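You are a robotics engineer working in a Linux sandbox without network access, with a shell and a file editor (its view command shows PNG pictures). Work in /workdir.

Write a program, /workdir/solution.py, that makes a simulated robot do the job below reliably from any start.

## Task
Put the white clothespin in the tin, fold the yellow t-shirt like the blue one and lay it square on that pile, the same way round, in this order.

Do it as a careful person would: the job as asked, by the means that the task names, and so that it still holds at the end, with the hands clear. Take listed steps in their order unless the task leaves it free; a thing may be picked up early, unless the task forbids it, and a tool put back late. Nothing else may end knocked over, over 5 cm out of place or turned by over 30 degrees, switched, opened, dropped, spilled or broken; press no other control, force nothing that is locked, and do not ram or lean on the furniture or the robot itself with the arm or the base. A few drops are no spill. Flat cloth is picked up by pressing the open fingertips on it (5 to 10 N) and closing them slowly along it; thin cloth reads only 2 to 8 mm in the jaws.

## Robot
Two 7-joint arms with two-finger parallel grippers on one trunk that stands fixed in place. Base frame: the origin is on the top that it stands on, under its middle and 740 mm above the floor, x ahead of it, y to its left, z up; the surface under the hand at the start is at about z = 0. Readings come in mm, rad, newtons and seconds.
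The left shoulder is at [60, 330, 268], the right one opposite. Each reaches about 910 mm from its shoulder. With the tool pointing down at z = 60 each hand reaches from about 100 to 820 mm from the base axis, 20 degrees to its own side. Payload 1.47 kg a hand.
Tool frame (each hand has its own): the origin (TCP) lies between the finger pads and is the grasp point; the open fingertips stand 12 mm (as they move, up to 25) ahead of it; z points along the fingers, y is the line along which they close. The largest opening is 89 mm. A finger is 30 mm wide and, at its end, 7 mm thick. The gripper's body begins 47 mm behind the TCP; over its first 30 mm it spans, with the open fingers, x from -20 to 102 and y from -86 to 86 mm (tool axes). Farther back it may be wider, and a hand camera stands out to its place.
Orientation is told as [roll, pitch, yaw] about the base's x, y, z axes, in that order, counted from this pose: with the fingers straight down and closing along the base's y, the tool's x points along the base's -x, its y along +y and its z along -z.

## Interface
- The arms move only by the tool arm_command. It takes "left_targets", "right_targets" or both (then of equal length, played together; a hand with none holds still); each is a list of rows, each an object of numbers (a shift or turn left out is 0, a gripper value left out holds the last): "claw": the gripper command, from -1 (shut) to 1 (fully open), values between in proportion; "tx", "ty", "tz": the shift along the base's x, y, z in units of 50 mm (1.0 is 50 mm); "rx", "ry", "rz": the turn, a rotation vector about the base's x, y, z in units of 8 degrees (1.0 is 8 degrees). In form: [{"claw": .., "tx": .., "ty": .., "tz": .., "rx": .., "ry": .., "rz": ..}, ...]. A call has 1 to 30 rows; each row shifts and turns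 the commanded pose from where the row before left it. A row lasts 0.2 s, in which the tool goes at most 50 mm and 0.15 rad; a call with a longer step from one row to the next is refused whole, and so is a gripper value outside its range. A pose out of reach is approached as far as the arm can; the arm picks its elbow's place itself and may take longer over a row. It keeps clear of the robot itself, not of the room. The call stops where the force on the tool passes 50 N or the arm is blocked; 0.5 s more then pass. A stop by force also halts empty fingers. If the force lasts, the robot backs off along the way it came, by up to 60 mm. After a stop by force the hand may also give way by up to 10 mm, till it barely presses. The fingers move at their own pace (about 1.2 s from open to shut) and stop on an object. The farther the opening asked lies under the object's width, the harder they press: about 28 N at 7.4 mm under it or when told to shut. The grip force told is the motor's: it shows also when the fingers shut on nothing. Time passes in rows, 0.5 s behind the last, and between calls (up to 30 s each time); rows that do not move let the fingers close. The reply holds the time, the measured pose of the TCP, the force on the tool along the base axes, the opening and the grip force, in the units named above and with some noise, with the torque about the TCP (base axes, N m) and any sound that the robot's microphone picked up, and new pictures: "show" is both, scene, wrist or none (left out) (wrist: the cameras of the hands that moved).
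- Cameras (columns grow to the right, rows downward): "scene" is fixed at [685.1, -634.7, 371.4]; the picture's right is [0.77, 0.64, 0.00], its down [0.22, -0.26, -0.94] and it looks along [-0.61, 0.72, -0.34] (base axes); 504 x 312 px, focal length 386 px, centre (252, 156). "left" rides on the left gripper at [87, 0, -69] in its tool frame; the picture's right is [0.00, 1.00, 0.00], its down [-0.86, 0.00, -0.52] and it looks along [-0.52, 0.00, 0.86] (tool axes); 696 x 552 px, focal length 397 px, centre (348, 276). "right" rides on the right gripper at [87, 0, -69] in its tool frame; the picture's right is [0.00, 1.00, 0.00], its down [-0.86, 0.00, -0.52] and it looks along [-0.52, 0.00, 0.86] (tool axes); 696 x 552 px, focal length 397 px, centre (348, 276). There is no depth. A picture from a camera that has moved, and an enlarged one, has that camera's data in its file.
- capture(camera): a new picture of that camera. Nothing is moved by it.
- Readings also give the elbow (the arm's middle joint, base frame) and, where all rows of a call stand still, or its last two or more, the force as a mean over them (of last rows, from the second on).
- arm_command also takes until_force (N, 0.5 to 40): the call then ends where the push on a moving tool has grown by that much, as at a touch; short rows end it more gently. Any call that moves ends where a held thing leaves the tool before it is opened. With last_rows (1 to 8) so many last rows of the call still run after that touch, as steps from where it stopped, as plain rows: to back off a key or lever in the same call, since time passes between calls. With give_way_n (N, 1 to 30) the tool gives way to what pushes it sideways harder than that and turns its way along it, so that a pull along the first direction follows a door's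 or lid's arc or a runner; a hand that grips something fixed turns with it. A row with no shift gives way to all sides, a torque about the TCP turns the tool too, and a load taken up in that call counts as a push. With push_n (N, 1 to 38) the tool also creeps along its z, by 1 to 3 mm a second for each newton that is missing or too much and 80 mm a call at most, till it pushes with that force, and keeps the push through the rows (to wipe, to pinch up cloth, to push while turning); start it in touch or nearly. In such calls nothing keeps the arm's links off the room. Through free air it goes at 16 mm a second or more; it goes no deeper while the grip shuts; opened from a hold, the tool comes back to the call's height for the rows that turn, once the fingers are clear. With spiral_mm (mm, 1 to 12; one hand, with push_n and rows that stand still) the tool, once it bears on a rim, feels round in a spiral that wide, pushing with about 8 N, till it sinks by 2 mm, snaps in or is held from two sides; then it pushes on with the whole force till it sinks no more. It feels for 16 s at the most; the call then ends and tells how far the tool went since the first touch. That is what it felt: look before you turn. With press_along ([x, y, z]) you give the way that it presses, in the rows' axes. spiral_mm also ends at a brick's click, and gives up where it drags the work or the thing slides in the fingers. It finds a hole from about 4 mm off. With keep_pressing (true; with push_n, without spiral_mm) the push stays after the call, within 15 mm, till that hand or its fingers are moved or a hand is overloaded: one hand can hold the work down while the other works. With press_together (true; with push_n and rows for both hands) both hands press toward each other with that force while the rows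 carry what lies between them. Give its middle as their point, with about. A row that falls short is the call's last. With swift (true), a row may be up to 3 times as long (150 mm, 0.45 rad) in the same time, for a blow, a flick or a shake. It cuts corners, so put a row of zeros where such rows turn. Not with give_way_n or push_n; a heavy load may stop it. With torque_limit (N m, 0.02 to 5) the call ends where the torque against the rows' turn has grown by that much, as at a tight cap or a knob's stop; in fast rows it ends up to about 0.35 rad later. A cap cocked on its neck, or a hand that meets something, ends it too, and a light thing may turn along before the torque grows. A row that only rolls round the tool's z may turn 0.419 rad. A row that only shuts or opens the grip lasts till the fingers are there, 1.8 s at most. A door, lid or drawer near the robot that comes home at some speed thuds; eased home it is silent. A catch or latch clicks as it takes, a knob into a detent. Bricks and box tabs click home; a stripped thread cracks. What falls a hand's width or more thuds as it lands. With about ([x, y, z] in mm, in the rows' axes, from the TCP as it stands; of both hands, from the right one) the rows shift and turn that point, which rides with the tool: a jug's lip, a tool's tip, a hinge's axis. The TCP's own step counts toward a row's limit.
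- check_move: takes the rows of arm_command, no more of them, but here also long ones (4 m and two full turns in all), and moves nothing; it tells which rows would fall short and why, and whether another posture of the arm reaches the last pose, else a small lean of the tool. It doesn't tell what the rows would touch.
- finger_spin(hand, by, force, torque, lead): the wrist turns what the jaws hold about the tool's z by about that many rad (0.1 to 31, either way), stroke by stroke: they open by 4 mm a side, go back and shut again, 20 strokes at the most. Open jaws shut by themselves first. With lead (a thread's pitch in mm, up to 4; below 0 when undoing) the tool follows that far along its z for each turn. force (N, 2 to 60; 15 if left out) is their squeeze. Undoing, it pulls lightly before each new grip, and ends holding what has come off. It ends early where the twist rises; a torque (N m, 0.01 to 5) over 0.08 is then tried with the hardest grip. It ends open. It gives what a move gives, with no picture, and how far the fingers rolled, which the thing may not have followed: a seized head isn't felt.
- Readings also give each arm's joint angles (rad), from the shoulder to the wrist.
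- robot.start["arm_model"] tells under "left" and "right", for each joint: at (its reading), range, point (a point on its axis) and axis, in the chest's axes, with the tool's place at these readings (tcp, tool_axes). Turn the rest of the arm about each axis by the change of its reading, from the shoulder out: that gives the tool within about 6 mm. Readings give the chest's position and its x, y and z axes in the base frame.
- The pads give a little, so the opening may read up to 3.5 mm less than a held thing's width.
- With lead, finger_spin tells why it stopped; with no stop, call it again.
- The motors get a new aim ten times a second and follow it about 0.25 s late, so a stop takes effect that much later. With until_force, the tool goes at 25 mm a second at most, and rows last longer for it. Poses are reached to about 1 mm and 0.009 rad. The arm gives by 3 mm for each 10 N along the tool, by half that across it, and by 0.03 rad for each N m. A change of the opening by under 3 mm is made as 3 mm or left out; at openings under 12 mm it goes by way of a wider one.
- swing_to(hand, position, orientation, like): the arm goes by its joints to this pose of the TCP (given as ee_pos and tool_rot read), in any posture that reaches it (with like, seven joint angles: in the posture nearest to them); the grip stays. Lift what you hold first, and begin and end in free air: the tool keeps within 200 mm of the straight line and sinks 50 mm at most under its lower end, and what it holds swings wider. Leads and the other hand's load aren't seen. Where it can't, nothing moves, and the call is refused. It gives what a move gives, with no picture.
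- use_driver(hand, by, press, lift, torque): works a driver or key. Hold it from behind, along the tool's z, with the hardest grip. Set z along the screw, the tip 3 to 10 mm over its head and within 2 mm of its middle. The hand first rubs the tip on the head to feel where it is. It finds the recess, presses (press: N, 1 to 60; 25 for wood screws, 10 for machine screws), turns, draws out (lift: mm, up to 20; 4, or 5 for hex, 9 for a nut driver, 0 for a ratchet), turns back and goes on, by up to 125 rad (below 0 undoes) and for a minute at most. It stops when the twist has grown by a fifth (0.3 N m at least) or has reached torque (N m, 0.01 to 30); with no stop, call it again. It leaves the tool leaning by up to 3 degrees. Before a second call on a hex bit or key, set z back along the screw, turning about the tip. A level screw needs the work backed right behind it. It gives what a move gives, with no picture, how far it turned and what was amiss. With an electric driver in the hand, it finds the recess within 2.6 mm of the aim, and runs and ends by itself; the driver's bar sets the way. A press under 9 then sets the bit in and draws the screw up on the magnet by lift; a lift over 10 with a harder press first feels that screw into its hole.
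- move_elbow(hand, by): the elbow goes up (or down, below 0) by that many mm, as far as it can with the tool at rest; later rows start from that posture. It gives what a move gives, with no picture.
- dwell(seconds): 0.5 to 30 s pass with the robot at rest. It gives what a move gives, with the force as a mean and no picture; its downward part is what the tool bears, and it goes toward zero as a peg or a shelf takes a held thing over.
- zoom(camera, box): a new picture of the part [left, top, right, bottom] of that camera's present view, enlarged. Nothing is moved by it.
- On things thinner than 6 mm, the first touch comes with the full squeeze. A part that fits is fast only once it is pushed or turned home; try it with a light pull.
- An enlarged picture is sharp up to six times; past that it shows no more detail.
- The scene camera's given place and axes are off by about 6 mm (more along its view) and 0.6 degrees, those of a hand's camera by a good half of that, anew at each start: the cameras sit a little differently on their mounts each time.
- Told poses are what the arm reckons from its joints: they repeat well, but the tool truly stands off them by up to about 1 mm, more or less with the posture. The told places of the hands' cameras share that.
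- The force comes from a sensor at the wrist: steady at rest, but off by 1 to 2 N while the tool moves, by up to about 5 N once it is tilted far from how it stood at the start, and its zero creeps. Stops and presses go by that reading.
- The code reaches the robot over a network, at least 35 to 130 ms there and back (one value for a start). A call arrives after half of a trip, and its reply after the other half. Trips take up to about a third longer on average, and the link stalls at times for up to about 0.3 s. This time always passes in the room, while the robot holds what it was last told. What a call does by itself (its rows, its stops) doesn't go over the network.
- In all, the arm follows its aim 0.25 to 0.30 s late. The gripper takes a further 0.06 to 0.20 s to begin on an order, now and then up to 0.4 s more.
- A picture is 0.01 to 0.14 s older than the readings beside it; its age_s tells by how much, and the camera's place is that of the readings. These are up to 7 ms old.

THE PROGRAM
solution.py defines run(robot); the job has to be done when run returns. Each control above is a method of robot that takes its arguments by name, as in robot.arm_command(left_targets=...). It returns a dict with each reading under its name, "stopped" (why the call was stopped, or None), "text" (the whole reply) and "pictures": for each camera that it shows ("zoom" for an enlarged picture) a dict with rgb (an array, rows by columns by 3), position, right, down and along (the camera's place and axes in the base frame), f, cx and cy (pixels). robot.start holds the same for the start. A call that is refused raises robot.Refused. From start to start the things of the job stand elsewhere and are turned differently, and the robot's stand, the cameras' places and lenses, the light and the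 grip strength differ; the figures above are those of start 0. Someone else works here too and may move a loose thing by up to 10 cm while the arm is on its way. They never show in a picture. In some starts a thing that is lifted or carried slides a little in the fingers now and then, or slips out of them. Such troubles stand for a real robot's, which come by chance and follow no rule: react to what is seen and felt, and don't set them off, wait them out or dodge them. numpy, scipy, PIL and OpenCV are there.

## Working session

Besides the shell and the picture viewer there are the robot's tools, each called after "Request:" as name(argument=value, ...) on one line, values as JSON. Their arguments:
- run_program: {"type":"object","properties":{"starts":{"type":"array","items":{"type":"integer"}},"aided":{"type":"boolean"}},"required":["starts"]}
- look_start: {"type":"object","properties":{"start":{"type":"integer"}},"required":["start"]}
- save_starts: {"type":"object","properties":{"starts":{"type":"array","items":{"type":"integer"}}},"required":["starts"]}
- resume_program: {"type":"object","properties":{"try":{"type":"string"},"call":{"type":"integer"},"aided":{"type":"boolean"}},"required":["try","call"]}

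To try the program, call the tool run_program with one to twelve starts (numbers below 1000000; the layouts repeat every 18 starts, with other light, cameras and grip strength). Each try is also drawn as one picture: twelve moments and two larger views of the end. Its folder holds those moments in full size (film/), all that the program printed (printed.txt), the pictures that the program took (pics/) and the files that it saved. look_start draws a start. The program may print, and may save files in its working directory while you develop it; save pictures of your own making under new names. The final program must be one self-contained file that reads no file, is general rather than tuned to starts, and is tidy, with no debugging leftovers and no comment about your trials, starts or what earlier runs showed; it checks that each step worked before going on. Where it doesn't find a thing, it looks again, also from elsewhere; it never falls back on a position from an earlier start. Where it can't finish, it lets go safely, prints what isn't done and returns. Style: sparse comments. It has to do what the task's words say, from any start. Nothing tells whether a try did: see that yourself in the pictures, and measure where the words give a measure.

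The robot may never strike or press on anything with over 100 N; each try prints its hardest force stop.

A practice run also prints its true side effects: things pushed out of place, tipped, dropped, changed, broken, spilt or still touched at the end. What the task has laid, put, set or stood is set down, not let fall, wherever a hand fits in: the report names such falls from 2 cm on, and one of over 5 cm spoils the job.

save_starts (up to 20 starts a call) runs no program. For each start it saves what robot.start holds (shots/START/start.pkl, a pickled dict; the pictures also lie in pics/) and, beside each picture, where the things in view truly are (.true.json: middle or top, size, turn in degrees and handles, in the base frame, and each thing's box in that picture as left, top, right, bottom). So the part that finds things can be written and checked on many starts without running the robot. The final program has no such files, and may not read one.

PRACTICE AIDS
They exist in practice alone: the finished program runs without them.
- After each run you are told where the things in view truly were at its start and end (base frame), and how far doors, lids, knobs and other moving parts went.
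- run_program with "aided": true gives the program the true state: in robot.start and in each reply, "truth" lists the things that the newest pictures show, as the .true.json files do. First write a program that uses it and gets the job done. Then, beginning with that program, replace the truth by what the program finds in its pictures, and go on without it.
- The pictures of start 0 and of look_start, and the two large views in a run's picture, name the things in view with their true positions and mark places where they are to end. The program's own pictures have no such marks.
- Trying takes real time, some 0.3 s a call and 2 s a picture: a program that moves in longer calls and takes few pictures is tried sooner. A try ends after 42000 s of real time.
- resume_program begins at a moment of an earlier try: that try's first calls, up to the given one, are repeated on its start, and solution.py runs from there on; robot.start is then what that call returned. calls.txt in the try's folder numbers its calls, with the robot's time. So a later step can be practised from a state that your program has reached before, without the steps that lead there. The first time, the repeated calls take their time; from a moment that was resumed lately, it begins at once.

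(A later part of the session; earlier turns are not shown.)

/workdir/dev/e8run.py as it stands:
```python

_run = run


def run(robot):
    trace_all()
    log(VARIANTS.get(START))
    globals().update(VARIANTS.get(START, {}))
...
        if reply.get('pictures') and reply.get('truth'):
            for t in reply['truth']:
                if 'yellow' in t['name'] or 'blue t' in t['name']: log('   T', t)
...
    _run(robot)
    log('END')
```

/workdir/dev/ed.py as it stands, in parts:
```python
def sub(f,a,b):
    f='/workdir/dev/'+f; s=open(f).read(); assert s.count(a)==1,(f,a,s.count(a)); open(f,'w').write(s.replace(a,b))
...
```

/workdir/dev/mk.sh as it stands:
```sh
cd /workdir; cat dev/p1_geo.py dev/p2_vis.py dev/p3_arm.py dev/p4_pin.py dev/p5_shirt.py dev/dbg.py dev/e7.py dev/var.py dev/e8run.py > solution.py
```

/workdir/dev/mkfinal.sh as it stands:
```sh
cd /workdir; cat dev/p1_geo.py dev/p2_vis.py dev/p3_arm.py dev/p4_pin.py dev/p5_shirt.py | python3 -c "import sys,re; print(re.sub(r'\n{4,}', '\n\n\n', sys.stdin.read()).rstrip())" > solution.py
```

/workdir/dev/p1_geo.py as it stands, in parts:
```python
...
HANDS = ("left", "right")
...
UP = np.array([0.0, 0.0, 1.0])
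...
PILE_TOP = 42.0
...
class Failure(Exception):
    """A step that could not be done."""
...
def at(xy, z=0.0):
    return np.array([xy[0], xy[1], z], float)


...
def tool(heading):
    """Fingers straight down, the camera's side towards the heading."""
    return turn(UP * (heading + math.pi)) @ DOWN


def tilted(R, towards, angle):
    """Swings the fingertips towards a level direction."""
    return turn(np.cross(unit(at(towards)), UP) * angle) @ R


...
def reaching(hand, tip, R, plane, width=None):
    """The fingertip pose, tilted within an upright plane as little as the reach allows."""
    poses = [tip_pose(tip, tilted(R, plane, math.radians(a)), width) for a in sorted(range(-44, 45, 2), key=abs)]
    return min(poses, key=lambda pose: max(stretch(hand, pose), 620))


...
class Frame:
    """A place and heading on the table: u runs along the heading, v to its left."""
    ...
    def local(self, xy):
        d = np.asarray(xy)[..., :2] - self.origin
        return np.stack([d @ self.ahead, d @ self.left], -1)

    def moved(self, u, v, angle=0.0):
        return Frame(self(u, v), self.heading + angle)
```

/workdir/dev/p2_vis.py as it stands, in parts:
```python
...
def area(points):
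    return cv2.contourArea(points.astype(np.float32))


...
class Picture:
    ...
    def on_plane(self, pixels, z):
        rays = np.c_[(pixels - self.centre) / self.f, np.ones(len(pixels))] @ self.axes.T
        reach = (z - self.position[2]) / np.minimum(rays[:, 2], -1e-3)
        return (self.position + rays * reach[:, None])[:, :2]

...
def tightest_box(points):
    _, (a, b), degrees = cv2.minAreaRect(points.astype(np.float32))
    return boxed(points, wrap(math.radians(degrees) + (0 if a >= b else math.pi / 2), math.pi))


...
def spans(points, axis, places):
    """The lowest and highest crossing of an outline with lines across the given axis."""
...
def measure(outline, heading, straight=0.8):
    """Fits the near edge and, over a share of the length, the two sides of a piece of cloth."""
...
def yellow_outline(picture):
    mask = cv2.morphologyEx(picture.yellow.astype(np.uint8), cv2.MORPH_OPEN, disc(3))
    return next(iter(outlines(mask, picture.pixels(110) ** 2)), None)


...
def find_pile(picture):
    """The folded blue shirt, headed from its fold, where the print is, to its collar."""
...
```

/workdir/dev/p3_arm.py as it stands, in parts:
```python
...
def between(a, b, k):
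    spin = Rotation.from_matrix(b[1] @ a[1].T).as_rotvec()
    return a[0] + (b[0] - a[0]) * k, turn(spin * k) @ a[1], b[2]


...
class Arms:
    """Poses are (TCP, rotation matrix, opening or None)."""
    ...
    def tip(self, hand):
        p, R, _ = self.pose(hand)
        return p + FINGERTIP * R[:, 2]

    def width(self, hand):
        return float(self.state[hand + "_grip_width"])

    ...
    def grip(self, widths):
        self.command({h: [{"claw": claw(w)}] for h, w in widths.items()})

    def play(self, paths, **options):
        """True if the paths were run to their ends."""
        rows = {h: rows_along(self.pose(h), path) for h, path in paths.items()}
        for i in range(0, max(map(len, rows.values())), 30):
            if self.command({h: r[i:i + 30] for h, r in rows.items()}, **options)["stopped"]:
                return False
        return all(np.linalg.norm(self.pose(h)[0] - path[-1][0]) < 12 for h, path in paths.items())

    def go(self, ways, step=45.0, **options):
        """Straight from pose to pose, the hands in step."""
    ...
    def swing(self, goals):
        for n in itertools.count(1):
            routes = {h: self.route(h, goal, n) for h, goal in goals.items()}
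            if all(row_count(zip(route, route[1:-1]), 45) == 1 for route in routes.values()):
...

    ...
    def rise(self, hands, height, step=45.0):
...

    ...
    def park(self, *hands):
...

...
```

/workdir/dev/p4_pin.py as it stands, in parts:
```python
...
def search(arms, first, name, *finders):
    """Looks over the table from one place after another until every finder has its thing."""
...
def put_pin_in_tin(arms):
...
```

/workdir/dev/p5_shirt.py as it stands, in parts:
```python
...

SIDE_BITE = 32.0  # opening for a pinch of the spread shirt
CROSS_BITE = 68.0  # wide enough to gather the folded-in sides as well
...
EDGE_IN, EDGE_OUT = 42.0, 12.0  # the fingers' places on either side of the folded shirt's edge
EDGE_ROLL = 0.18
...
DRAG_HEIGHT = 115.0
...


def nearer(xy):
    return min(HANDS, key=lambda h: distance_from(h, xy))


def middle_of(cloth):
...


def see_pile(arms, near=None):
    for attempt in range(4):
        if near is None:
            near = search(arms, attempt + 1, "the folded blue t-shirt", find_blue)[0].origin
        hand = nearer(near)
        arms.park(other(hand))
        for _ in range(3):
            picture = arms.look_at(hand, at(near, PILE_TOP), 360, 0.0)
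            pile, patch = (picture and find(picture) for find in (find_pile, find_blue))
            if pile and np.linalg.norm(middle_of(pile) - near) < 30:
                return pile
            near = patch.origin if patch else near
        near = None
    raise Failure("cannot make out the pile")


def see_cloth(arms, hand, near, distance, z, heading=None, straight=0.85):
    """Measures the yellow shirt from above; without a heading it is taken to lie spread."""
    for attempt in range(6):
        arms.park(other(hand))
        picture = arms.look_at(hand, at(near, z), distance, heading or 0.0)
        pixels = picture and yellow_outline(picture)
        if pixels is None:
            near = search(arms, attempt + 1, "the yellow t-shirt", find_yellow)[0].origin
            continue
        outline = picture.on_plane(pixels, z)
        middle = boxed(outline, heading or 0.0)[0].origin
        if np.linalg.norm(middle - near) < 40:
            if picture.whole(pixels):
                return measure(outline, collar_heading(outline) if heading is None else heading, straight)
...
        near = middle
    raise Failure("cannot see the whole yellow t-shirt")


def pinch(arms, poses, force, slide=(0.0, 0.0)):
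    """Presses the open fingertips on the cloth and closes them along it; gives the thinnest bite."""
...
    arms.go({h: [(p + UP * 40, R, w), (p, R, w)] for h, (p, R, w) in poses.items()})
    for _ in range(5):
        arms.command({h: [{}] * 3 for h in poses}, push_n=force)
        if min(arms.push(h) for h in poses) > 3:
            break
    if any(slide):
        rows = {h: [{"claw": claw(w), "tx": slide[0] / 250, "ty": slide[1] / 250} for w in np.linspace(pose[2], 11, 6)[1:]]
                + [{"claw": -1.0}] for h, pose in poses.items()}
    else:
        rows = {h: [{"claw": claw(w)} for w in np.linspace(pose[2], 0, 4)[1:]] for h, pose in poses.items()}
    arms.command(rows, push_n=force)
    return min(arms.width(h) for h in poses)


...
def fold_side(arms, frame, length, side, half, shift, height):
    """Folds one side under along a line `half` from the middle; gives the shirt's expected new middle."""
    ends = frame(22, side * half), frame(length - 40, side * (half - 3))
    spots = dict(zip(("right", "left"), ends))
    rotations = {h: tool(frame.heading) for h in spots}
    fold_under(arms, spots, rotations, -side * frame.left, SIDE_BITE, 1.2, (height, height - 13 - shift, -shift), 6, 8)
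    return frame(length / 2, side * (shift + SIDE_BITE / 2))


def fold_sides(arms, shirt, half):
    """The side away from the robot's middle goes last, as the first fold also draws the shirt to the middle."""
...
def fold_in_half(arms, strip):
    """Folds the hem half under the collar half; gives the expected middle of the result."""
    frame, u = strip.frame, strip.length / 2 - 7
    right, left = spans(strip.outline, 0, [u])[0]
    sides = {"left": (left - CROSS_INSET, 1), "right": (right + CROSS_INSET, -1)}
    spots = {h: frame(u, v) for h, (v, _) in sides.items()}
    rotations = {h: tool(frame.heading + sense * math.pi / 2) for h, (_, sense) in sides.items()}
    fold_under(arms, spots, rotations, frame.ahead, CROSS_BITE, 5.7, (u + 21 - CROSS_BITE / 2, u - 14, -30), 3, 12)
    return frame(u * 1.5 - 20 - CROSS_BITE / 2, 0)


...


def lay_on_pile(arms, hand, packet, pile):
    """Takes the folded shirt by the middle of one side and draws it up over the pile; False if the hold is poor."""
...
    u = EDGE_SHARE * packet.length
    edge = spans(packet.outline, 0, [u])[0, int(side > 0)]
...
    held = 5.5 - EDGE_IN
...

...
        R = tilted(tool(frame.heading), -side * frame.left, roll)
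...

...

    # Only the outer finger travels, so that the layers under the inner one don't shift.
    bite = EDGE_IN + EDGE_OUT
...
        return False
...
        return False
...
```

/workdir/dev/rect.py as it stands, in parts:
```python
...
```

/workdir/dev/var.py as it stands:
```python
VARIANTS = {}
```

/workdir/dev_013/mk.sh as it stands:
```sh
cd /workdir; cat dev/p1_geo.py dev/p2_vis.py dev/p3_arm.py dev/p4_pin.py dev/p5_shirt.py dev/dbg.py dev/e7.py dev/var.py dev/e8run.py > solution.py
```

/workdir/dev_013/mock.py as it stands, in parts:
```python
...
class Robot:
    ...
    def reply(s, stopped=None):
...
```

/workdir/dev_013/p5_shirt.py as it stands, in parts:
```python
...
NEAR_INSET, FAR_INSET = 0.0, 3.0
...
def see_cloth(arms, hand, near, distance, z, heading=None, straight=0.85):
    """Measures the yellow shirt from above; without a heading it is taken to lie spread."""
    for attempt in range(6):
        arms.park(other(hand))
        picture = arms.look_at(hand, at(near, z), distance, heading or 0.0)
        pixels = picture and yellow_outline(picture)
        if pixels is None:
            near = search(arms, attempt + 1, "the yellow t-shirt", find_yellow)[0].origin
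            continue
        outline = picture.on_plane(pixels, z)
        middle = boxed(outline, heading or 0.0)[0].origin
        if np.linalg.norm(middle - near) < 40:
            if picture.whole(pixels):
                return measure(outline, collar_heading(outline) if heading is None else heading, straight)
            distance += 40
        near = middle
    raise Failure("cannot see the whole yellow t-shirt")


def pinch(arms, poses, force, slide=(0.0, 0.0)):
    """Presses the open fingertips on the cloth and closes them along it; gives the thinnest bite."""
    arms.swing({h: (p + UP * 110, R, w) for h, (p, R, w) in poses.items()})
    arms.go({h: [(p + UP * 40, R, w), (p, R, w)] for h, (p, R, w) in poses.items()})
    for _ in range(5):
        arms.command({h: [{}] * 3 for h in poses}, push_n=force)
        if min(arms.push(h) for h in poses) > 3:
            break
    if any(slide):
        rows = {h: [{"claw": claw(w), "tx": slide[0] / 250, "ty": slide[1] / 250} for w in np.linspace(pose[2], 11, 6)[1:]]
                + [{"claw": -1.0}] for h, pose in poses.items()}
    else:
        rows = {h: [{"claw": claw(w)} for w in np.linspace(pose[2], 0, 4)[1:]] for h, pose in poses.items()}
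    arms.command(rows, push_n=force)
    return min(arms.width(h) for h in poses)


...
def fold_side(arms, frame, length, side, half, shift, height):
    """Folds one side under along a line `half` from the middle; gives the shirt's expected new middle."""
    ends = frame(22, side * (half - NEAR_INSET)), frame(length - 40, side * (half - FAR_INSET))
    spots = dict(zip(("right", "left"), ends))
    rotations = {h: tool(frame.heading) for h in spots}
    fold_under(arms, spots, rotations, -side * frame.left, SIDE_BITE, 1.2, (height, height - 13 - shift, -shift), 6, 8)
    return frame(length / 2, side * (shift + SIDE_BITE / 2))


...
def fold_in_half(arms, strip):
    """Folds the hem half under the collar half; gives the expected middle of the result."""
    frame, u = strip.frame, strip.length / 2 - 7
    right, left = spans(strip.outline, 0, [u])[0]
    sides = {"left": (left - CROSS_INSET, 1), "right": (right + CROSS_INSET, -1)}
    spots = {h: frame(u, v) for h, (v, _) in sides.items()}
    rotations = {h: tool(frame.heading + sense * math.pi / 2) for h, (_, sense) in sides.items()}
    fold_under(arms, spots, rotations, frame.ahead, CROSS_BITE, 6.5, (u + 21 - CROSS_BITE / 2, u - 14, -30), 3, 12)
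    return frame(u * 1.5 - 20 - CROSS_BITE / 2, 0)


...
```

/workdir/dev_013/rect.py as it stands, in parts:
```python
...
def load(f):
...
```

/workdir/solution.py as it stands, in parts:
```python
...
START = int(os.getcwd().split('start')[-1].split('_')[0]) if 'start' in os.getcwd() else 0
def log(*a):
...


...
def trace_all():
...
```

View /workdir/out/a.png

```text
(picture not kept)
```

```bash
cd /workdir; python3 - <<'E'
import sys; sys.path.insert(0,'dev')
from ed import *
between('p5_shirt.py','SIDE_BITE =','def nearer','''SIDE_BITE = 32.0  # opening for a pinch of the spread shirt
CROSS_BITE = 68.0  # wide enough to gather the folded-in sides as well
CROSS_INSET = 27.0
EDGE_IN, EDGE_OUT = 42.0, 12.0  # the fingers' places on either side of the folded shirt's edge
EDGE_ROLL = 0.18
EDGE_SHARE = 0.5  # where along that edge it is held
DRAG_HEIGHT = 115.0
DRAG_LAG = 7.0  # the drawn shirt stays behind the hand by this much
DRAG_SKEW = 0.045  # and by this angle


''')
sub('p5_shirt.py','            distance += 40\n','            distance = min(distance + 90, 620)\n')
sub('p5_shirt.py','''    arms.swing({h: (p + UP * 110, R, w) for h, (p, R, w) in poses.items()})
''','''    hovers = {h: (p + UP * 110, R, w) for h, (p, R, w) in poses.items()}
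    if not arms.swing(hovers):
        arms.park(*poses)
        if not arms.swing(hovers):
            raise Failure("cannot reach the t-shirt")
''')
sub('p5_shirt.py','side * (half - NEAR_INSET)), frame(length - 40, side * (half - FAR_INSET))','side * half), frame(length - 40, side * (half - 3))')
sub('p5_shirt.py','CROSS_BITE, 6.5,','CROSS_BITE, 5.7,')
between('p5_shirt.py','def lay_on_pile',None,'''def overlap_error(cloth, pile):
    """The farthest that an edge of the cloth lies from the same edge of the pile."""
    uv = pile.frame.local(cloth.frame.origin + cloth.outline @ [cloth.frame.ahead, cloth.frame.left])
    return max(abs(uv.min(0) - pile.outline.min(0)).max(), abs(uv.max(0) - pile.outline.max(0)).max())


def lay_on_pile(arms, hand, packet, pile):
    """Takes the folded shirt by the middle of one side and draws it up over the pile; False if the hold is poor."""
    side = 1 if pile.frame.local(middle_of(packet))[1] < 0 else -1
    u = EDGE_SHARE * packet.length
    edge = spans(packet.outline, 0, [u])[0, int(side > 0)]
    goal = Frame(middle_of(pile), pile.frame.heading + side * DRAG_SKEW).moved(-packet.length / 2, side * DRAG_LAG)
    held = 5.5 - EDGE_IN
    spot = pile.frame.local(packet.frame(u, edge + side * held)) - [pile.length / 2, 0]
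    floor = PILE_TOP if (abs(spot) < [pile.length / 2 + 15, pile.width / 2 + EDGE_IN]).all() else 0

    def pose(frame, beyond, z, width=0, roll=EDGE_ROLL, along=0):
        R = tilted(tool(frame.heading), -side * frame.left, roll)
        return reaching(hand, at(frame(u + along, edge + side * beyond), z), R, frame.left, width)

    def let_go(frame, z):
        arms.play({hand: [pose(frame, held + (w - 11) / 2, z, w) for w in np.linspace(11, 70, 6)[1:]]})
        arms.rise([hand], z + 50)

    # Only the outer finger travels, so that the layers under the inner one don't shift.
    bite = EDGE_IN + EDGE_OUT
    poses = {hand: pose(packet.frame, (EDGE_OUT - EDGE_IN) / 2, floor + 13, bite)}
    if pinch(arms, poses, 9, -side * packet.frame.left * (bite - 11) / 2) < 6.2:
        let_go(packet.frame, floor + 10)
        return False
    gap = -side * goal.local(packet.frame(u, 0))[1]
    arms.go({hand: [pose(packet.frame, held, floor + 22), pose(packet.frame, held + 15, DRAG_HEIGHT, roll=0)]}, step=20)
    way = [pose(goal, held - min(short, gap - 15), DRAG_HEIGHT, roll=0) for short in (230, 120, 37)]
    drawn = arms.go({hand: way[:2]}, step=25) and arms.go({hand: [way[2], pose(goal, held, PILE_TOP + 20)]}, step=20)
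    if not drawn:
        set_down(arms, hand)
        return False
    let_go(goal, PILE_TOP + 20)
    for along in (-28, 28):
        above, flat = (pose(goal, held, PILE_TOP + z, 24, 0, along) for z in (55, 4))
        arms.go({hand: [above]})
        arms.go({hand: [flat]}, step=5, until_force=4)
        arms.go({hand: [above]}, step=20)
    return True


def set_down(arms, hand):
    """Lowers whatever the hand holds until it bears, and lets go."""
    if arms.state[hand + "_grip_force"] > 3 and arms.width(hand) > 1:
        p, R, _ = arms.pose(hand)
        arms.go({hand: [(p - UP * max(arms.tip(hand)[2] - 6, 0), R, None)]}, step=5, until_force=3)
        arms.grip({hand: arms.width(hand) + 20})
    arms.rise([hand], 110)


def fold_shirt(arms, width):
    """Gives the expected middle and the heading of the folded shirt."""
    near = search(arms, 1, "the yellow t-shirt", find_yellow)[0].origin
    strip = fold_sides(arms, see_cloth(arms, "left", near, 560, 3, straight=0.5), width / 2)
    for _ in range(3):
        near = fold_in_half(arms, strip)
        cloth = see_cloth(arms, "left", near, 400, 15, strip.frame.heading)
        if cloth.length < 0.9 * strip.length:
            return cloth
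        strip = cloth
    raise Failure("the t-shirt does not stay folded in half")


def stack_shirt(arms, packet, pile):
    for _ in range(5):
        pile = see_pile(arms, middle_of(pile)) if overlap_error(packet, pile) > pile.width + 20 else pile
        hand = nearer(middle_of(pile))
        packet = see_cloth(arms, hand, middle_of(packet), 360, 18, packet.frame.heading, 0.8)
        near, z = (middle_of(pile), PILE_TOP + 18) if lay_on_pile(arms, hand, packet, pile) else (middle_of(packet), 18)
        packet = see_cloth(arms, hand, near, 360, z, packet.frame.heading, 0.8)
        if np.linalg.norm(middle_of(packet) - middle_of(pile)) < 30:
            break
    else:
        raise Failure("the folded t-shirt did not get onto the pile")
    if overlap_error(packet, pile) > 25:
        raise Failure(f"its edges lie up to {overlap_error(packet, pile):.0f} mm off those of the pile")


# ---------------------------------------------------------------- the job

def run(robot):
    arms = Arms(robot)
    undone = ["put the clothespin in the tin", "fold the t-shirt", "lay it square on the pile"]
    try:
        put_pin_in_tin(arms)
        undone.pop(0)
        pile = see_pile(arms)
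        packet = fold_shirt(arms, pile.width)
        undone.pop(0)
        stack_shirt(arms, packet, pile)
    except (Failure, robot.Refused) as reason:
        print(f"Not done: {', '.join(undone)} ({reason}).")
        for hand in HANDS:
            set_down(arms, hand)
    arms.park(*HANDS)
''')
sub('p5_shirt.py','"""Gives the expected middle and the heading of the folded shirt."""\n    near = search','near = search')
open('dev/e8run.py','w').write('''

_run = run


def run(robot):
    trace_all()
    log(VARIANTS.get(START))
    globals().update(VARIANTS.get(START, {}))
    note = Arms.note
    def note2(self, reply):
        if reply.get('pictures') and reply.get('truth'):
            for t in reply['truth']:
                if 'yellow' in t['name'] or 'blue t' in t['name']: log('   T', t)
        return note(self, reply)
    Arms.note = note2
    oe = overlap_error
    def oe2(a, b):
        r = oe(a, b); log('   overlap_error %.1f' % r); return r
    globals()['overlap_error'] = oe2
    _run(robot)
    log('END')
''')
open('dev/var.py','w').write('VARIANTS = {}\n')
open('dev/mkfinal.sh','w').write('cd /workdir; cat dev/p1_geo.py dev/p2_vis.py dev/p3_arm.py dev/p4_pin.py dev/p5_shirt.py | python3 -c "import sys,re; print(re.sub(r\'\\n{4,}\', \'\\n\\n\\n\', sys.stdin.read()).rstrip())" > solution.py\n')
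E
sh dev/mk.sh; for n in 0 7 8 11; do python3 dev/mock.py $n; done; python3 dev/mock.py 3 thin; grep -E "overlap|see_cloth|END" out/mock_start11/log.txt
```

```text
t 149 stage 4 pin [ 0. -8.] packet [-0.  4.] 2.6
t 153 stage 4 pin [-0. -8.] packet [0. 4.] 2.5
t 159 stage 4 pin [-0. -8.] packet [0. 4.] 2.6
t 159 stage 4 pin [-0. -8.] packet [-0.  4.] 2.6
Not done: fold the t-shirt, lay it square on the pile (cannot get hold of the t-shirt).
t 87 stage 0 pin [ 0. -8.] packet [-157. -427.] 6.1
   see_cloth Cloth(F(186,233,7) 448x333 v -252..252)
   see_cloth Cloth(F(199,143,7) 446x250 v -126..210)
   see_cloth Cloth(F(202,119,7) 446x169 v -86..86)
   see_cloth Cloth(F(356,138,7) 227x181 v -91..91)
   overlap_error 535.2
   see_cloth Cloth(F(357,137,7) 226x180 v -90..91)
   see_cloth Cloth(F(392,670,-1) 226x180 v -90..90)
   overlap_error 11.5
END
```

```bash
cd /workdir; cat > dev/var.py <<'E'
VARIANTS = {s: dict(EDGE_SHARE=.55) for s in (93, 103, 105)}
E
sh dev/mk.sh; cat > dev/t12.py <<'E'
for f in ('p1_geo','p2_vis','p3_arm','p4_pin','p5_shirt'): exec(open(f'dev/{f}.py').read())
import sys,glob; sys.path.insert(0,'dev')
from rect import load
for d in sys.argv[1:]:
    fs=sorted(glob.glob(d+'/pics/*_left.png'))
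    if len(fs)>25: continue
    piles=[p for p in (find_pile(Picture(load(f))) for f in fs[-6:-1]) if p]
    if not piles: print(d,'no pile'); continue
    pile=piles[-1]; p=Picture(load(fs[-1])); c=measure(p.on_plane(yellow_outline(p),60),pile.frame.heading,.8)
    uv = pile.frame.local(c.frame.origin + c.outline @ [c.frame.ahead, c.frame.left])
    print(d,'edges: fold %+.0f right %+.0f collar %+.0f left %+.0f'%(*(uv.min(0)-pile.outline.min(0)),*(uv.max(0)-pile.outline.max(0))),'size %.0fx%.0f vs %.0fx%.0f'%(c.length,c.width,pile.length,pile.width),'turn %.1f'%math.degrees(c.frame.heading-pile.frame.heading),'fill %.2f'%(area(c.outline)/np.prod(tightest_box(c.outline)[1:])))
E
python3 dev/t12.py runs/013*
```

```text
runs/013_start55 edges: fold -12 right -13 collar -1 left +12 size 225x187 vs 216x175 turn -5.3 fill 0.88
runs/013_start56 edges: fold -10 right -14 collar -3 left +18 size 223x194 vs 215x174 turn -3.9 fill 0.87
runs/013_start57 edges: fold -11 right -25 collar -6 left +13 size 222x191 vs 217x176 turn -6.5 fill 0.86
runs/013_start58 edges: fold -6 right -8 collar +7 left +15 size 227x183 vs 215x173 turn -0.8 fill 0.85
runs/013_start59 edges: fold -11 right -5 collar -0 left +9 size 224x179 vs 214x174 turn -4.3 fill 0.88
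runs/013_start61 edges: fold -15 right -14 collar -2 left +13 size 230x190 vs 218x176 turn -6.2 fill 0.85
runs/013_start63 edges: fold -5 right -3 collar +10 left +16 size 227x180 vs 213x172 turn -0.9 fill 0.85
runs/013_start64 edges: fold -8 right -12 collar +0 left +9 size 222x179 vs 215x174 turn -4.3 fill 0.84
runs/013_start67 edges: fold -17 right -10 collar -5 left +21 size 222x181 vs 213x172 turn -7.9 fill 0.84
runs/013_start71 edges: fold -13 right -13 collar +1 left +9 size 221x181 vs 209x170 turn -3.0 fill 0.85
```

Request:
run_program(starts=[90,96,98,102,104,105,106,97,103,93,99,100], aided=true)

```text
start 90: the program ran to its end; ended at 203 s after 113 calls; force stops 0; side effects: none; picture: runs/020_start90/film.png
truly, at the start (base frame, mm): white clothespin middle [358.0, -301.0, 8.0], turned 19.0 degrees; yellow t-shirt middle [416.0, -39.0, 2.0], its own corners (two of the hem, then the upper outer ends) [[166.0, 98.0, 2.0], [206.0, -233.0, 2.0], [561.0, -276.0, 3.0], [499.0, 225.0, 3.0]], the middle of its top edge [617.0, -15.0, 2.0], 100% lying open; spout cup middle [235.0, -378.0, 14.0], turned -90.0 degrees; drinking disc middle [375.0, -443.0, 11.0], turned -90.0 degrees; pump cover middle [220.0, -452.0, 15.0], turned -90.0 degrees; pink clothespin middle [246.0, 260.0, 12.0], turned -72.0 degrees; red tin middle [224.0, 244.0, 18.0], turned -75.0 degrees; folded blue t-shirt middle [467.0, 365.0, 31.0], turned -95.0 degrees; folded green t-shirt middle [465.0, 364.0, 10.0], turned -98.0 degrees
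truly, at the end (base frame, mm): white clothespin middle [216.0, 239.0, 12.0], turned 106.0 degrees; tin top [224.0, 244.0, 4.0], turned -75.0 degrees; yellow t-shirt middle [459.0, 370.0, 53.0], its own corners (two of the hem, then the upper outer ends) [[564.0, 429.0, 48.0], [565.0, 323.0, 48.0], [489.0, 388.0, 50.0], [499.0, 331.0, 51.0]], the middle of its top edge [568.0, 365.0, 46.0], 28% lying open; folded blue t-shirt middle [467.0, 365.0, 31.0], turned -95.0 degrees; drinking disc middle [375.0, -443.0, 11.0], turned -90.0 degrees; spout cup middle [235.0, -378.0, 14.0], turned -90.0 degrees; folded green t-shirt middle [465.0, 364.0, 10.0], turned -98.0 degrees; pump cover middle [220.0, -452.0, 15.0], turned -90.0 degrees; pink clothespin middle [246.0, 260.0, 12.0], turned -72.0 degrees; pump motor middle [225.0, -515.0, 11.0], turned -90.0 degrees; red tin middle [224.0, 244.0, 18.0], turned -75.0 degrees; fountain bowl middle [310.0, -650.0, 30.0], turned -90.0 degrees

start 96: the program ran to its end; ended at 195 s after 118 calls; force stops 0; side effects: none; picture: runs/020_start96/film.png
truly, at the start (base frame, mm): white clothespin middle [116.0, -228.0, 8.0], turned 18.0 degrees; tin top [234.0, 327.0, 4.0], turned -57.0 degrees; yellow t-shirt middle [416.0, -39.0, 2.0], its own corners (two of the hem, then the upper outer ends) [[166.0, 98.0, 2.0], [206.0, -233.0, 2.0], [561.0, -276.0, 3.0], [499.0, 225.0, 3.0]], the middle of its top edge [617.0, -15.0, 2.0], 100% lying open; spout cup middle [235.0, -378.0, 14.0], turned -90.0 degrees; drinking disc middle [375.0, -443.0, 11.0], turned -90.0 degrees; red tin middle [234.0, 327.0, 18.0], turned -57.0 degrees; folded blue t-shirt middle [474.0, 380.0, 31.0], turned -88.0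 degrees; pink clothespin middle [250.0, 350.0, 12.0], turned -54.0 degrees; folded green t-shirt middle [473.0, 384.0, 10.0], turned -91.0 degrees; pump cover middle [220.0, -452.0, 15.0], turned -90.0 degrees
truly, at the end (base frame, mm): white clothespin middle [227.0, 323.0, 12.0], turned -58.0 degrees; tin top [234.0, 327.0, 4.0], turned -57.0 degrees; yellow t-shirt middle [461.0, 387.0, 53.0], its own corners (two of the hem, then the upper outer ends) [[556.0, 442.0, 51.0], [563.0, 357.0, 48.0], [508.0, 354.0, 53.0], [501.0, 406.0, 61.0]], the middle of its top edge [572.0, 392.0, 43.0], 28% lying open; folded blue t-shirt middle [474.0, 380.0, 31.0], turned -88.0 degrees; drinking disc middle [375.0, -443.0, 11.0], turned -90.0 degrees; spout cup middle [235.0, -378.0, 14.0], turned -90.0 degrees; pink clothespin middle [250.0, 350.0, 12.0], turned -54.0 degrees; folded green t-shirt middle [473.0, 384.0, 10.0], turned -91.0 degrees; pump cover middle [220.0, -452.0, 15.0], turned -90.0 degrees; red tin middle [234.0, 327.0, 18.0], turned -57.0 degrees; pump motor middle [225.0, -515.0, 11.0], turned -90.0 degrees; fountain bowl middle [310.0, -650.0, 30.0], turned -90.0 degrees

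start 98: the program ran to its end; ended at 197 s after 122 calls; force stops 0; side effects: none; picture: runs/020_start98/film.png
truly, at the start (base frame, mm): white clothespin middle [93.0, -205.0, 8.0], turned -176.0 degrees; yellow t-shirt middle [414.0, 74.0, 2.0], its own corners (two of the hem, then the upper outer ends) [[166.0, 215.0, 2.0], [202.0, -116.0, 2.0], [555.0, -164.0, 3.0], [500.0, 337.0, 3.0]], the middle of its top edge [616.0, 96.0, 2.0], 100% lying open; folded blue t-shirt middle [472.0, 470.0, 31.0], turned -94.0 degrees; folded green t-shirt middle [470.0, 469.0, 10.0], turned -97.0 degrees; drinking disc middle [375.0, -343.0, 11.0], turned -90.0 degrees; spout cup middle [235.0, -278.0, 14.0], turned -90.0 degrees; red tin middle [192.0, 470.0, 18.0], turned -72.0 degrees; pump cover middle [220.0, -352.0, 15.0], turned -90.0 degrees
truly, at the end (base frame, mm): white clothespin middle [185.0, 468.0, 12.0], turned -72.0 degrees; tin top [192.0, 470.0, 4.0], turned -72.0 degrees; yellow t-shirt middle [462.0, 477.0, 53.0], its own corners (two of the hem, then the upper outer ends) [[563.0, 502.0, 54.0], [558.0, 429.0, 49.0], [521.0, 503.0, 54.0], [496.0, 479.0, 52.0]], the middle of its top edge [573.0, 492.0, 50.0], 28% lying open; drinking disc middle [375.0, -343.0, 11.0], turned -90.0 degrees; folded blue t-shirt middle [472.0, 470.0, 31.0], turned -94.0 degrees; pump motor middle [225.0, -415.0, 11.0], turned -90.0 degrees; pump cover middle [220.0, -352.0, 15.0], turned -90.0 degrees; folded green t-shirt middle [470.0, 469.0, 10.0], turned -97.0 degrees; fountain bowl middle [310.0, -550.0, 30.0], turned -90.0 degrees; spout cup middle [235.0, -278.0, 14.0], turned -90.0 degrees; pink clothespin middle [214.0, 488.0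, 12.0], turned -69.0 degrees; red tin middle [192.0, 470.0, 18.0], turned -72.0 degrees

start 102: the program ran to its end; ended at 226 s after 132 calls; force stops 0; side effects: none; picture: runs/020_start102/film.png
truly, at the start (base frame, mm): white clothespin middle [242.0, -372.0, 8.0], turned 173.0 degrees; tin top [278.0, 208.0, 4.0], turned -66.0 degrees; yellow t-shirt middle [416.0, -89.0, 2.0], its own corners (two of the hem, then the upper outer ends) [[166.0, 48.0, 2.0], [207.0, -283.0, 2.0], [561.0, -326.0, 3.0], [499.0, 175.0, 3.0]], the middle of its top edge [617.0, -65.0, 2.0], 100% lying open; fountain bowl middle [310.0, -700.0, 30.0], turned -90.0 degrees; pump motor middle [225.0, -565.0, 11.0], turned -90.0 degrees; foam sleeve middle [225.0, -913.0, 13.0], turned -90.0 degrees; red tin middle [278.0, 208.0, 18.0], turned -66.0 degrees; pump cover middle [220.0, -502.0, 15.0], turned -90.0 degrees; pink clothespin middle [297.0, 228.0, 12.0], turned -63.0 degrees; folded blue t-shirt middle [509.0, 299.0, 31.0], turned -82.0 degrees; charcoal cartridge middle [225.0, -992.0, 8.0], turned -90.0 degrees; spout cup middle [235.0, -428.0, 14.0], turned -90.0 degrees; filter holder middle [375.0, -910.0, 11.0], turned -65.0 degrees; folded green t-shirt middle [509.0, 308.0, 10.0], turned -84.0 degrees; drinking disc middle [375.0, -493.0, 11.0], turned -90.0 degrees
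truly, at the end (base frame, mm): white clothespin middle [272.0, 206.0, 12.0], turned 113.0 degrees; tin top [278.0, 208.0, 4.0], turned -66.0 degrees; yellow t-shirt middle [497.0, 305.0, 53.0], its own corners (two of the hem, then the upper outer ends) [[590.0, 375.0, 49.0], [617.0, 285.0, 49.0], [521.0, 315.0, 51.0], [537.0, 263.0, 52.0]], the middle of its top edge [605.0, 330.0, 48.0], 28% lying open; spout cup middle [235.0, -429.0, 14.0], turned -90.0 degrees; drinking disc middle [375.0, -493.0, 11.0], turned -90.0 degrees; folded blue t-shirt middle [509.0, 299.0, 31.0], turned -82.0 degrees; pump cover middle [220.0, -502.0, 15.0], turned -90.0 degrees; pink clothespin middle [299.0, 229.0, 12.0], turned -62.0 degrees; folded green t-shirt middle [509.0, 308.0, 10.0], turned -84.0 degrees; red tin middle [278.0, 208.0, 18.0], turned -66.0 degrees; pump motor middle [225.0, -565.0, 11.0], turned -90.0 degrees; fountain bowl middle [310.0, -700.0, 30.0], turned -90.0 degrees

start 104: the program ran to its end; ended at 135 s after 86 calls; force stops 0; side effects: none; picture: runs/020_start104/film.png
truly, at the start (base frame, mm): white clothespin middle [65.0, -178.0, 8.0], turned -2.0 degrees; tin top [244.0, 398.0, 4.0], turned -117.0 degrees; yellow t-shirt middle [366.0, 11.0, 2.0], its own corners (two of the hem, then the upper outer ends) [[116.0, 148.0, 2.0], [157.0, -183.0, 2.0], [511.0, -226.0, 3.0], [449.0, 275.0, 3.0]], the middle of its top edge [567.0, 35.0, 2.0], 100% lying open; folded blue t-shirt middle [488.0, 399.0, 31.0], turned -93.0 degrees; pink clothespin middle [271.0, 395.0, 12.0], turned -114.0 degrees; folded green t-shirt middle [486.0, 399.0, 10.0], turned -95.0 degrees; red tin middle [244.0, 398.0, 18.0],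 turned -117.0 degrees
truly, at the end (base frame, mm): white clothespin middle [237.0, 403.0, 12.0], turned 64.0 degrees; tin top [244.0, 398.0, 4.0], turned -117.0 degrees; yellow t-shirt middle [367.0, -11.0, 8.0], its own corners (two of the hem, then the upper outer ends) [[133.0, -21.0, 2.0], [142.0, -59.0, 2.0], [475.0, -8.0, 8.0], [466.0, 17.0, 16.0]], the middle of its top edge [564.0, 17.0, 2.0], 50% lying open; drinking disc middle [325.0, -393.0, 11.0], turned -90.0 degrees; pink clothespin middle [271.0, 395.0, 12.0], turned -114.0 degrees; folded blue t-shirt middle [488.0, 399.0, 31.0], turned -93.0 degrees; red tin middle [244.0, 398.0, 18.0], turned -117.0 degrees; folded green t-shirt middle [486.0, 399.0, 10.0], turned -95.0 degrees; spout cup middle [185.0, -328.0, 14.0], turned -90.0 degrees; pump cover middle [170.0, -402.0, 15.0], turned -90.0 degrees; pump motor middle [175.0, -465.0, 11.0], turned -90.0 degrees; fountain bowl middle [260.0, -600.0, 30.0], turned -90.0 degrees; fountain leaflet middle [554.0, -650.0, 133.0], turned -90.0 degrees
Not done: fold the t-shirt, lay it square on the pile (cannot reach the t-shirt).

start 105: the program ran to its end; ended at 207 s after 108 calls; force stops 0; side effects: none; picture: runs/020_start105/film.png
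truly, at the start (base frame, mm): white clothespin middle [235.0, -2.0, 8.0], turned -25.0 degrees; tin top [174.0, 594.0, 4.0], turned -95.0 degrees; yellow t-shirt middle [416.0, 261.0, 2.0], its own corners (two of the hem, then the upper outer ends) [[166.0, 398.0, 2.0], [207.0, 67.0, 2.0], [561.0, 24.0, 3.0], [500.0, 525.0, 3.0]], the middle of its top edge [618.0, 285.0, 2.0], 100% lying open; drinking disc middle [375.0, -143.0, 11.0], turned -90.0 degrees; spout cup middle [235.0, -78.0, 14.0], turned -90.0 degrees; folded blue t-shirt middle [463.0, 655.0, 31.0], turned -99.0 degrees; red tin middle [174.0, 594.0, 18.0], turned -95.0 degrees; folded green t-shirt middle [461.0, 653.0, 10.0], turned -102.0 degrees; pump cover middle [220.0, -152.0, 15.0], turned -90.0 degrees
truly, at the end (base frame, mm): white clothespin middle [166.0, 597.0, 12.0], turned 85.0 degrees; tin top [174.0, 594.0, 4.0], turned -95.0 degrees; yellow t-shirt middle [454.0, 659.0, 53.0], its own corners (two of the hem, then the upper outer ends) [[564.0, 711.0, 43.0], [544.0, 600.0, 50.0], [489.0, 661.0, 59.0], [491.0, 694.0, 47.0]], the middle of its top edge [564.0, 657.0, 43.0], 29% lying open; fountain bowl middle [310.0, -350.0, 30.0], turned -90.0 degrees; filter holder middle [375.0, -560.0, 11.0], turned -65.0 degrees; foam sleeve middle [225.0, -563.0, 13.0], turned -90.0 degrees; pump motor middle [225.0, -215.0, 11.0], turned -90.0 degrees; pink clothespin middle [201.0, 602.0, 12.0], turned -92.0 degrees; folded blue t-shirt middle [463.0, 655.0, 31.0], turned -99.0 degrees; drinking disc middle [375.0, -143.0, 11.0], turned -90.0 degrees; red tin middle [174.0, 594.0, 18.0], turned -95.0 degrees; pump cover middle [220.0, -152.0, 15.0], turned -90.0 degrees; charcoal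 cartridge middle [225.0, -642.0, 8.0], turned -90.0 degrees

start 106: the program ran to its end; ended at 193 s after 115 calls; force stops 0; side effects: none; picture: runs/020_start106/film.png
truly, at the start (base frame, mm): white clothespin middle [73.0, -89.0, 8.0], turned 149.0 degrees; yellow t-shirt middle [416.0, 61.0, 2.0], its own corners (two of the hem, then the upper outer ends) [[166.0, 198.0, 2.0], [207.0, -133.0, 2.0], [561.0, -176.0, 3.0], [499.0, 325.0, 3.0]], the middle of its top edge [617.0, 85.0, 2.0], 100% lying open; folded blue t-shirt middle [464.0, 469.0, 31.0], turned -91.0 degrees; folded green t-shirt middle [462.0, 470.0, 10.0], turned -94.0 degrees; red tin middle [207.0, 375.0, 18.0], turned -76.0 degrees
truly, at the end (base frame, mm): white clothespin middle [200.0, 373.0, 12.0], turned -77.0 degrees; tin top [207.0, 376.0, 4.0], turned -76.0 degrees; yellow t-shirt middle [451.0, 469.0, 53.0], its own corners (two of the hem, then the upper outer ends) [[560.0, 542.0, 50.0], [554.0, 449.0, 50.0], [488.0, 463.0, 60.0], [477.0, 469.0, 59.0]], the middle of its top edge [560.0, 470.0, 47.0], 28% lying open; folded blue t-shirt middle [464.0, 472.0, 31.0], turned -92.0 degrees; drinking disc middle [375.0, -343.0, 11.0], turned -90.0 degrees; pink clothespin middle [230.0, 392.0, 12.0], turned -73.0 degrees; pump motor middle [225.0, -415.0, 11.0], turned -90.0 degrees; pump cover middle [220.0, -352.0, 15.0], turned -90.0 degrees; folded green t-shirt middle [462.0, 470.0, 10.0], turned -94.0 degrees; fountain bowl middle [310.0, -550.0, 30.0], turned -90.0 degrees; red tin middle [207.0, 376.0, 18.0], turned -76.0 degrees; spout cup middle [235.0, -278.0, 14.0], turned -90.0 degrees

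start 97: the program ran to its end; ended at 197 s after 122 calls; force stops 0; side effects: none; picture: runs/020_start97/film.png
truly, at the start (base frame, mm): white clothespin middle [323.0, -314.0, 8.0], turned 24.0 degrees; yellow t-shirt middle [366.0, -89.0, 2.0], its own corners (two of the hem, then the upper outer ends) [[116.0, 48.0, 2.0], [156.0, -283.0, 2.0], [511.0, -326.0, 3.0], [449.0, 175.0, 3.0]], the middle of its top edge [567.0, -65.0, 2.0], 100% lying open; folded blue t-shirt middle [407.0, 299.0, 31.0], turned -75.0 degrees; folded green t-shirt middle [405.0, 308.0, 10.0], turned -78.0 degrees; drinking disc middle [325.0, -493.0, 11.0], turned -90.0 degrees; spout cup middle [185.0, -428.0, 14.0], turned -90.0 degrees; pump cover middle [170.0, -502.0, 15.0], turned -90.0 degrees
truly, at the end (base frame, mm): white clothespin middle [55.0, 163.0, 12.0], turned 110.0 degrees; tin top [62.0, 167.0, 4.0], turned -71.0 degrees; yellow t-shirt middle [396.0, 301.0, 53.0], its own corners (two of the hem, then the upper outer ends) [[470.0, 374.0, 50.0], [525.0, 286.0, 54.0], [432.0, 289.0, 47.0], [418.0, 347.0, 66.0]], the middle of its top edge [501.0, 332.0, 44.0], 28% lying open; folded blue t-shirt middle [407.0, 299.0, 31.0], turned -75.0 degrees; folded green t-shirt middle [405.0, 308.0, 10.0], turned -78.0 degrees; drinking disc middle [325.0, -493.0, 11.0], turned -90.0 degrees; spout cup middle [185.0, -428.0, 14.0], turned -90.0 degrees; pump cover middle [170.0, -502.0, 15.0], turned -90.0 degrees; pump motor middle [175.0, -565.0, 11.0], turned -90.0 degrees; fountain bowl middle [260.0, -700.0, 30.0], turned -90.0 degrees

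start 103: the program ran to its end; ended at 197 s after 115 calls; force stops 0; side effects: none; picture: runs/020_start103/film.png
truly, at the start (base frame, mm): white clothespin middle [127.0, -146.0, 8.0], turned -7.0 degrees; tin top [223.0, 310.0, 4.0], turned -86.0 degrees; yellow t-shirt middle [416.0, 61.0, 2.0], its own corners (two of the hem, then the upper outer ends) [[166.0, 198.0, 2.0], [207.0, -133.0, 2.0], [561.0, -176.0, 3.0], [499.0, 325.0, 3.0]], the middle of its top edge [617.0, 85.0, 2.0], 100% lying open; drinking disc middle [375.0, -343.0, 11.0], turned -90.0 degrees; spout cup middle [235.0, -278.0, 14.0], turned -90.0 degrees; red tin middle [223.0, 310.0, 18.0], turned -86.0 degrees; folded blue t-shirt middle [498.0, 461.0, 31.0], turned -79.0 degrees; folded green t-shirt middle [498.0, 470.0, 10.0], turned -82.0 degrees; pump cover middle [220.0, -352.0, 15.0], turned -90.0 degrees; pump motor middle [225.0, -415.0, 11.0], turned -90.0 degrees
truly, at the end (base frame, mm): white clothespin middle [214.0, 306.0, 12.0], turned 94.0 degrees; tin top [223.0, 310.0, 4.0], turned -86.0 degrees; yellow t-shirt middle [489.0, 461.0, 53.0], its own corners (two of the hem, then the upper outer ends) [[581.0, 516.0, 48.0], [590.0, 453.0, 51.0], [532.0, 472.0, 61.0], [507.0, 536.0, 51.0]], the middle of its top edge [591.0, 501.0, 45.0], 28% lying open; drinking disc middle [375.0, -343.0, 11.0], turned -90.0 degrees; folded blue t-shirt middle [498.0, 461.0, 31.0], turned -79.0 degrees; pink clothespin middle [248.0, 322.0, 12.0], turned -83.0 degrees; pump motor middle [225.0, -415.0, 11.0], turned -90.0 degrees; pump cover middle [220.0, -352.0, 15.0], turned -90.0 degrees; fountain bowl middle [310.0, -550.0, 30.0], turned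 -90.0 degrees; spout cup middle [235.0, -278.0, 14.0], turned -90.0 degrees; red tin middle [223.0, 310.0, 18.0], turned -86.0 degrees

start 93: the program ran to its end; ended at 210 s after 111 calls; force stops 0; side effects: none; picture: runs/020_start93/film.png
truly, at the start (base frame, mm): white clothespin middle [106.0, 104.0, 8.0], turned 3.0 degrees; tin top [134.0, 611.0, 4.0], turned -105.0 degrees; yellow t-shirt middle [416.0, 261.0, 2.0], its own corners (two of the hem, then the upper outer ends) [[166.0, 398.0, 2.0], [207.0, 67.0, 2.0], [561.0, 24.0, 3.0], [500.0, 525.0, 3.0]], the middle of its top edge [618.0, 285.0, 2.0], 100% lying open; folded blue t-shirt middle [448.0, 676.0, 31.0], turned -89.0 degrees; spout cup middle [235.0, -78.0, 14.0], turned -90.0 degrees; drinking disc middle [375.0, -143.0, 11.0], turned -90.0 degrees; folded green t-shirt middle [447.0, 679.0, 10.0], turned -91.0 degrees; pump cover middle [220.0, -152.0, 15.0], turned -90.0 degrees; red tin middle [134.0, 611.0, 18.0], turned -105.0 degrees; pump motor middle [225.0, -215.0, 11.0], turned -90.0 degrees
truly, at the end (base frame, mm): white clothespin middle [127.0, 613.0, 12.0], turned -105.0 degrees; tin top [134.0, 611.0, 4.0], turned -105.0 degrees; yellow t-shirt middle [440.0, 675.0, 53.0], its own corners (two of the hem, then the upper outer ends) [[521.0, 756.0, 46.0], [531.0, 668.0, 50.0], [480.0, 726.0, 48.0], [480.0, 656.0, 55.0]], the middle of its top edge [556.0, 683.0, 43.0], 29% lying open; fountain bowl middle [310.0, -350.0, 30.0], turned -90.0 degrees; filter holder middle [375.0, -560.0, 11.0], turned -65.0 degrees; foam sleeve middle [225.0, -563.0, 13.0], turned -90.0 degrees; pump motor middle [225.0, -215.0, 11.0], turned -90.0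 degrees; drinking disc middle [375.0, -143.0, 11.0], turned -90.0 degrees; pump cover middle [220.0, -152.0, 15.0], turned -90.0 degrees; folded blue t-shirt middle [448.0, 676.0, 31.0], turned -89.0 degrees; charcoal cartridge middle [225.0, -642.0, 8.0], turned -90.0 degrees; pink clothespin middle [163.0, 613.0, 12.0], turned -101.0 degrees; folded green t-shirt middle [447.0, 679.0, 10.0], turned -91.0 degrees; red tin middle [134.0, 611.0, 18.0], turned -105.0 degrees

start 99: the program ran to its end; ended at 205 s after 111 calls; force stops 0; side effects: none; picture: runs/020_start99/film.png
truly, at the start (base frame, mm): white clothespin middle [333.0, -267.0, 8.0], turned -17.0 degrees; tin top [316.0, 323.0, 4.0], turned -84.0 degrees; yellow t-shirt middle [416.0, -39.0, 2.0], its own corners (two of the hem, then the upper outer ends) [[166.0, 98.0, 2.0], [206.0, -233.0, 2.0], [561.0, -276.0, 3.0], [499.0, 225.0, 3.0]], the middle of its top edge [617.0, -15.0, 2.0], 100% lying open; red tin middle [316.0, 323.0, 18.0], turned -84.0 degrees; pink clothespin middle [341.0, 335.0, 12.0], turned -81.0 degrees; folded blue t-shirt middle [522.0, 342.0, 31.0], turned -75.0 degrees; spout cup middle [235.0, -378.0, 14.0], turned -90.0 degrees; drinking disc middle [375.0, -443.0, 11.0], turned -90.0 degrees; folded green t-shirt middle [520.0, 352.0, 10.0], turned -78.0 degrees; pump cover middle [220.0, -452.0, 15.0], turned -90.0 degrees
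truly, at the end (base frame, mm): white clothespin middle [308.0, 322.0, 12.0], turned -85.0 degrees; tin top [316.0, 323.0, 4.0], turned -84.0 degrees; yellow t-shirt middle [510.0, 343.0, 53.0], its own corners (two of the hem, then the upper outer ends) [[592.0, 429.0, 49.0], [624.0, 330.0, 48.0], [535.0, 387.0, 51.0], [557.0, 314.0, 51.0]], the middle of its top edge [612.0, 385.0, 45.0], 29% lying open; pink clothespin middle [342.0, 335.0, 12.0], turned -81.0 degrees; drinking disc middle [375.0, -443.0, 11.0], turned -90.0 degrees; red tin middle [316.0, 323.0, 18.0], turned -84.0 degrees; spout cup middle [235.0, -378.0, 14.0], turned -90.0 degrees; pump cover middle [220.0, -452.0, 15.0], turned -90.0 degrees; folded blue t-shirt middle [522.0, 342.0, 31.0], turned -76.0 degrees; folded green t-shirt middle [520.0, 352.0, 10.0], turned -78.0 degrees; pump motor middle [225.0, -515.0, 11.0], turned -90.0 degrees; fountain bowl middle [310.0, -650.0, 30.0], turned -90.0 degrees

start 100: the program ran to its end; ended at 214 s after 107 calls; force stops 0; side effects: none; picture: runs/020_start100/film.png
truly, at the start (base frame, mm): white clothespin middle [348.0, 58.0, 8.0], turned -2.0 degrees; tin top [138.0, 601.0, 4.0], turned -125.0 degrees; yellow t-shirt middle [416.0, 261.0, 2.0], its own corners (two of the hem, then the upper outer ends) [[166.0, 398.0, 2.0], [207.0, 67.0, 2.0], [561.0, 24.0, 3.0], [500.0, 525.0, 3.0]], the middle of its top edge [618.0, 285.0, 2.0], 100% lying open; folded blue t-shirt middle [486.0, 644.0, 31.0], turned -74.0 degrees; folded green t-shirt middle [485.0, 652.0, 10.0], turned -77.0 degrees; spout cup middle [235.0, -78.0, 14.0], turned -90.0 degrees; drinking disc middle [375.0, -143.0, 11.0], turned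 -90.0 degrees; red tin middle [138.0, 601.0, 18.0], turned -125.0 degrees; pump cover middle [220.0, -152.0, 15.0], turned -90.0 degrees
truly, at the end (base frame, mm): white clothespin middle [134.0, 610.0, 12.0], turned 55.0 degrees; tin top [138.0, 601.0, 4.0], turned -125.0 degrees; yellow t-shirt middle [470.0, 648.0, 52.0], its own corners (two of the hem, then the upper outer ends) [[553.0, 711.0, 53.0], [575.0, 636.0, 49.0], [499.0, 691.0, 55.0], [511.0, 659.0, 50.0]], the middle of its top edge [574.0, 692.0, 44.0], 29% lying open; fountain bowl middle [310.0, -350.0, 30.0], turned -90.0 degrees; filter holder middle [375.0, -560.0, 11.0], turned -65.0 degrees; foam sleeve middle [225.0, -563.0, 13.0], turned -90.0 degrees; pump motor middle [225.0, -215.0, 11.0], turned -90.0 degrees; folded blue t-shirt middle [486.0, 644.0, 31.0], turned -74.0 degrees; drinking disc middle [375.0, -143.0, 11.0], turned -90.0 degrees; pink clothespin middle [165.0, 594.0, 12.0], turned -122.0 degrees; pump cover middle [220.0, -152.0, 15.0], turned -90.0 degrees; charcoal cartridge middle [225.0, -642.0, 8.0], turned -90.0 degrees; folded green t-shirt middle [485.0, 652.0, 10.0], turned -77.0 degrees; red tin middle [138.0, 601.0, 18.0], turned -125.0 degrees
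```

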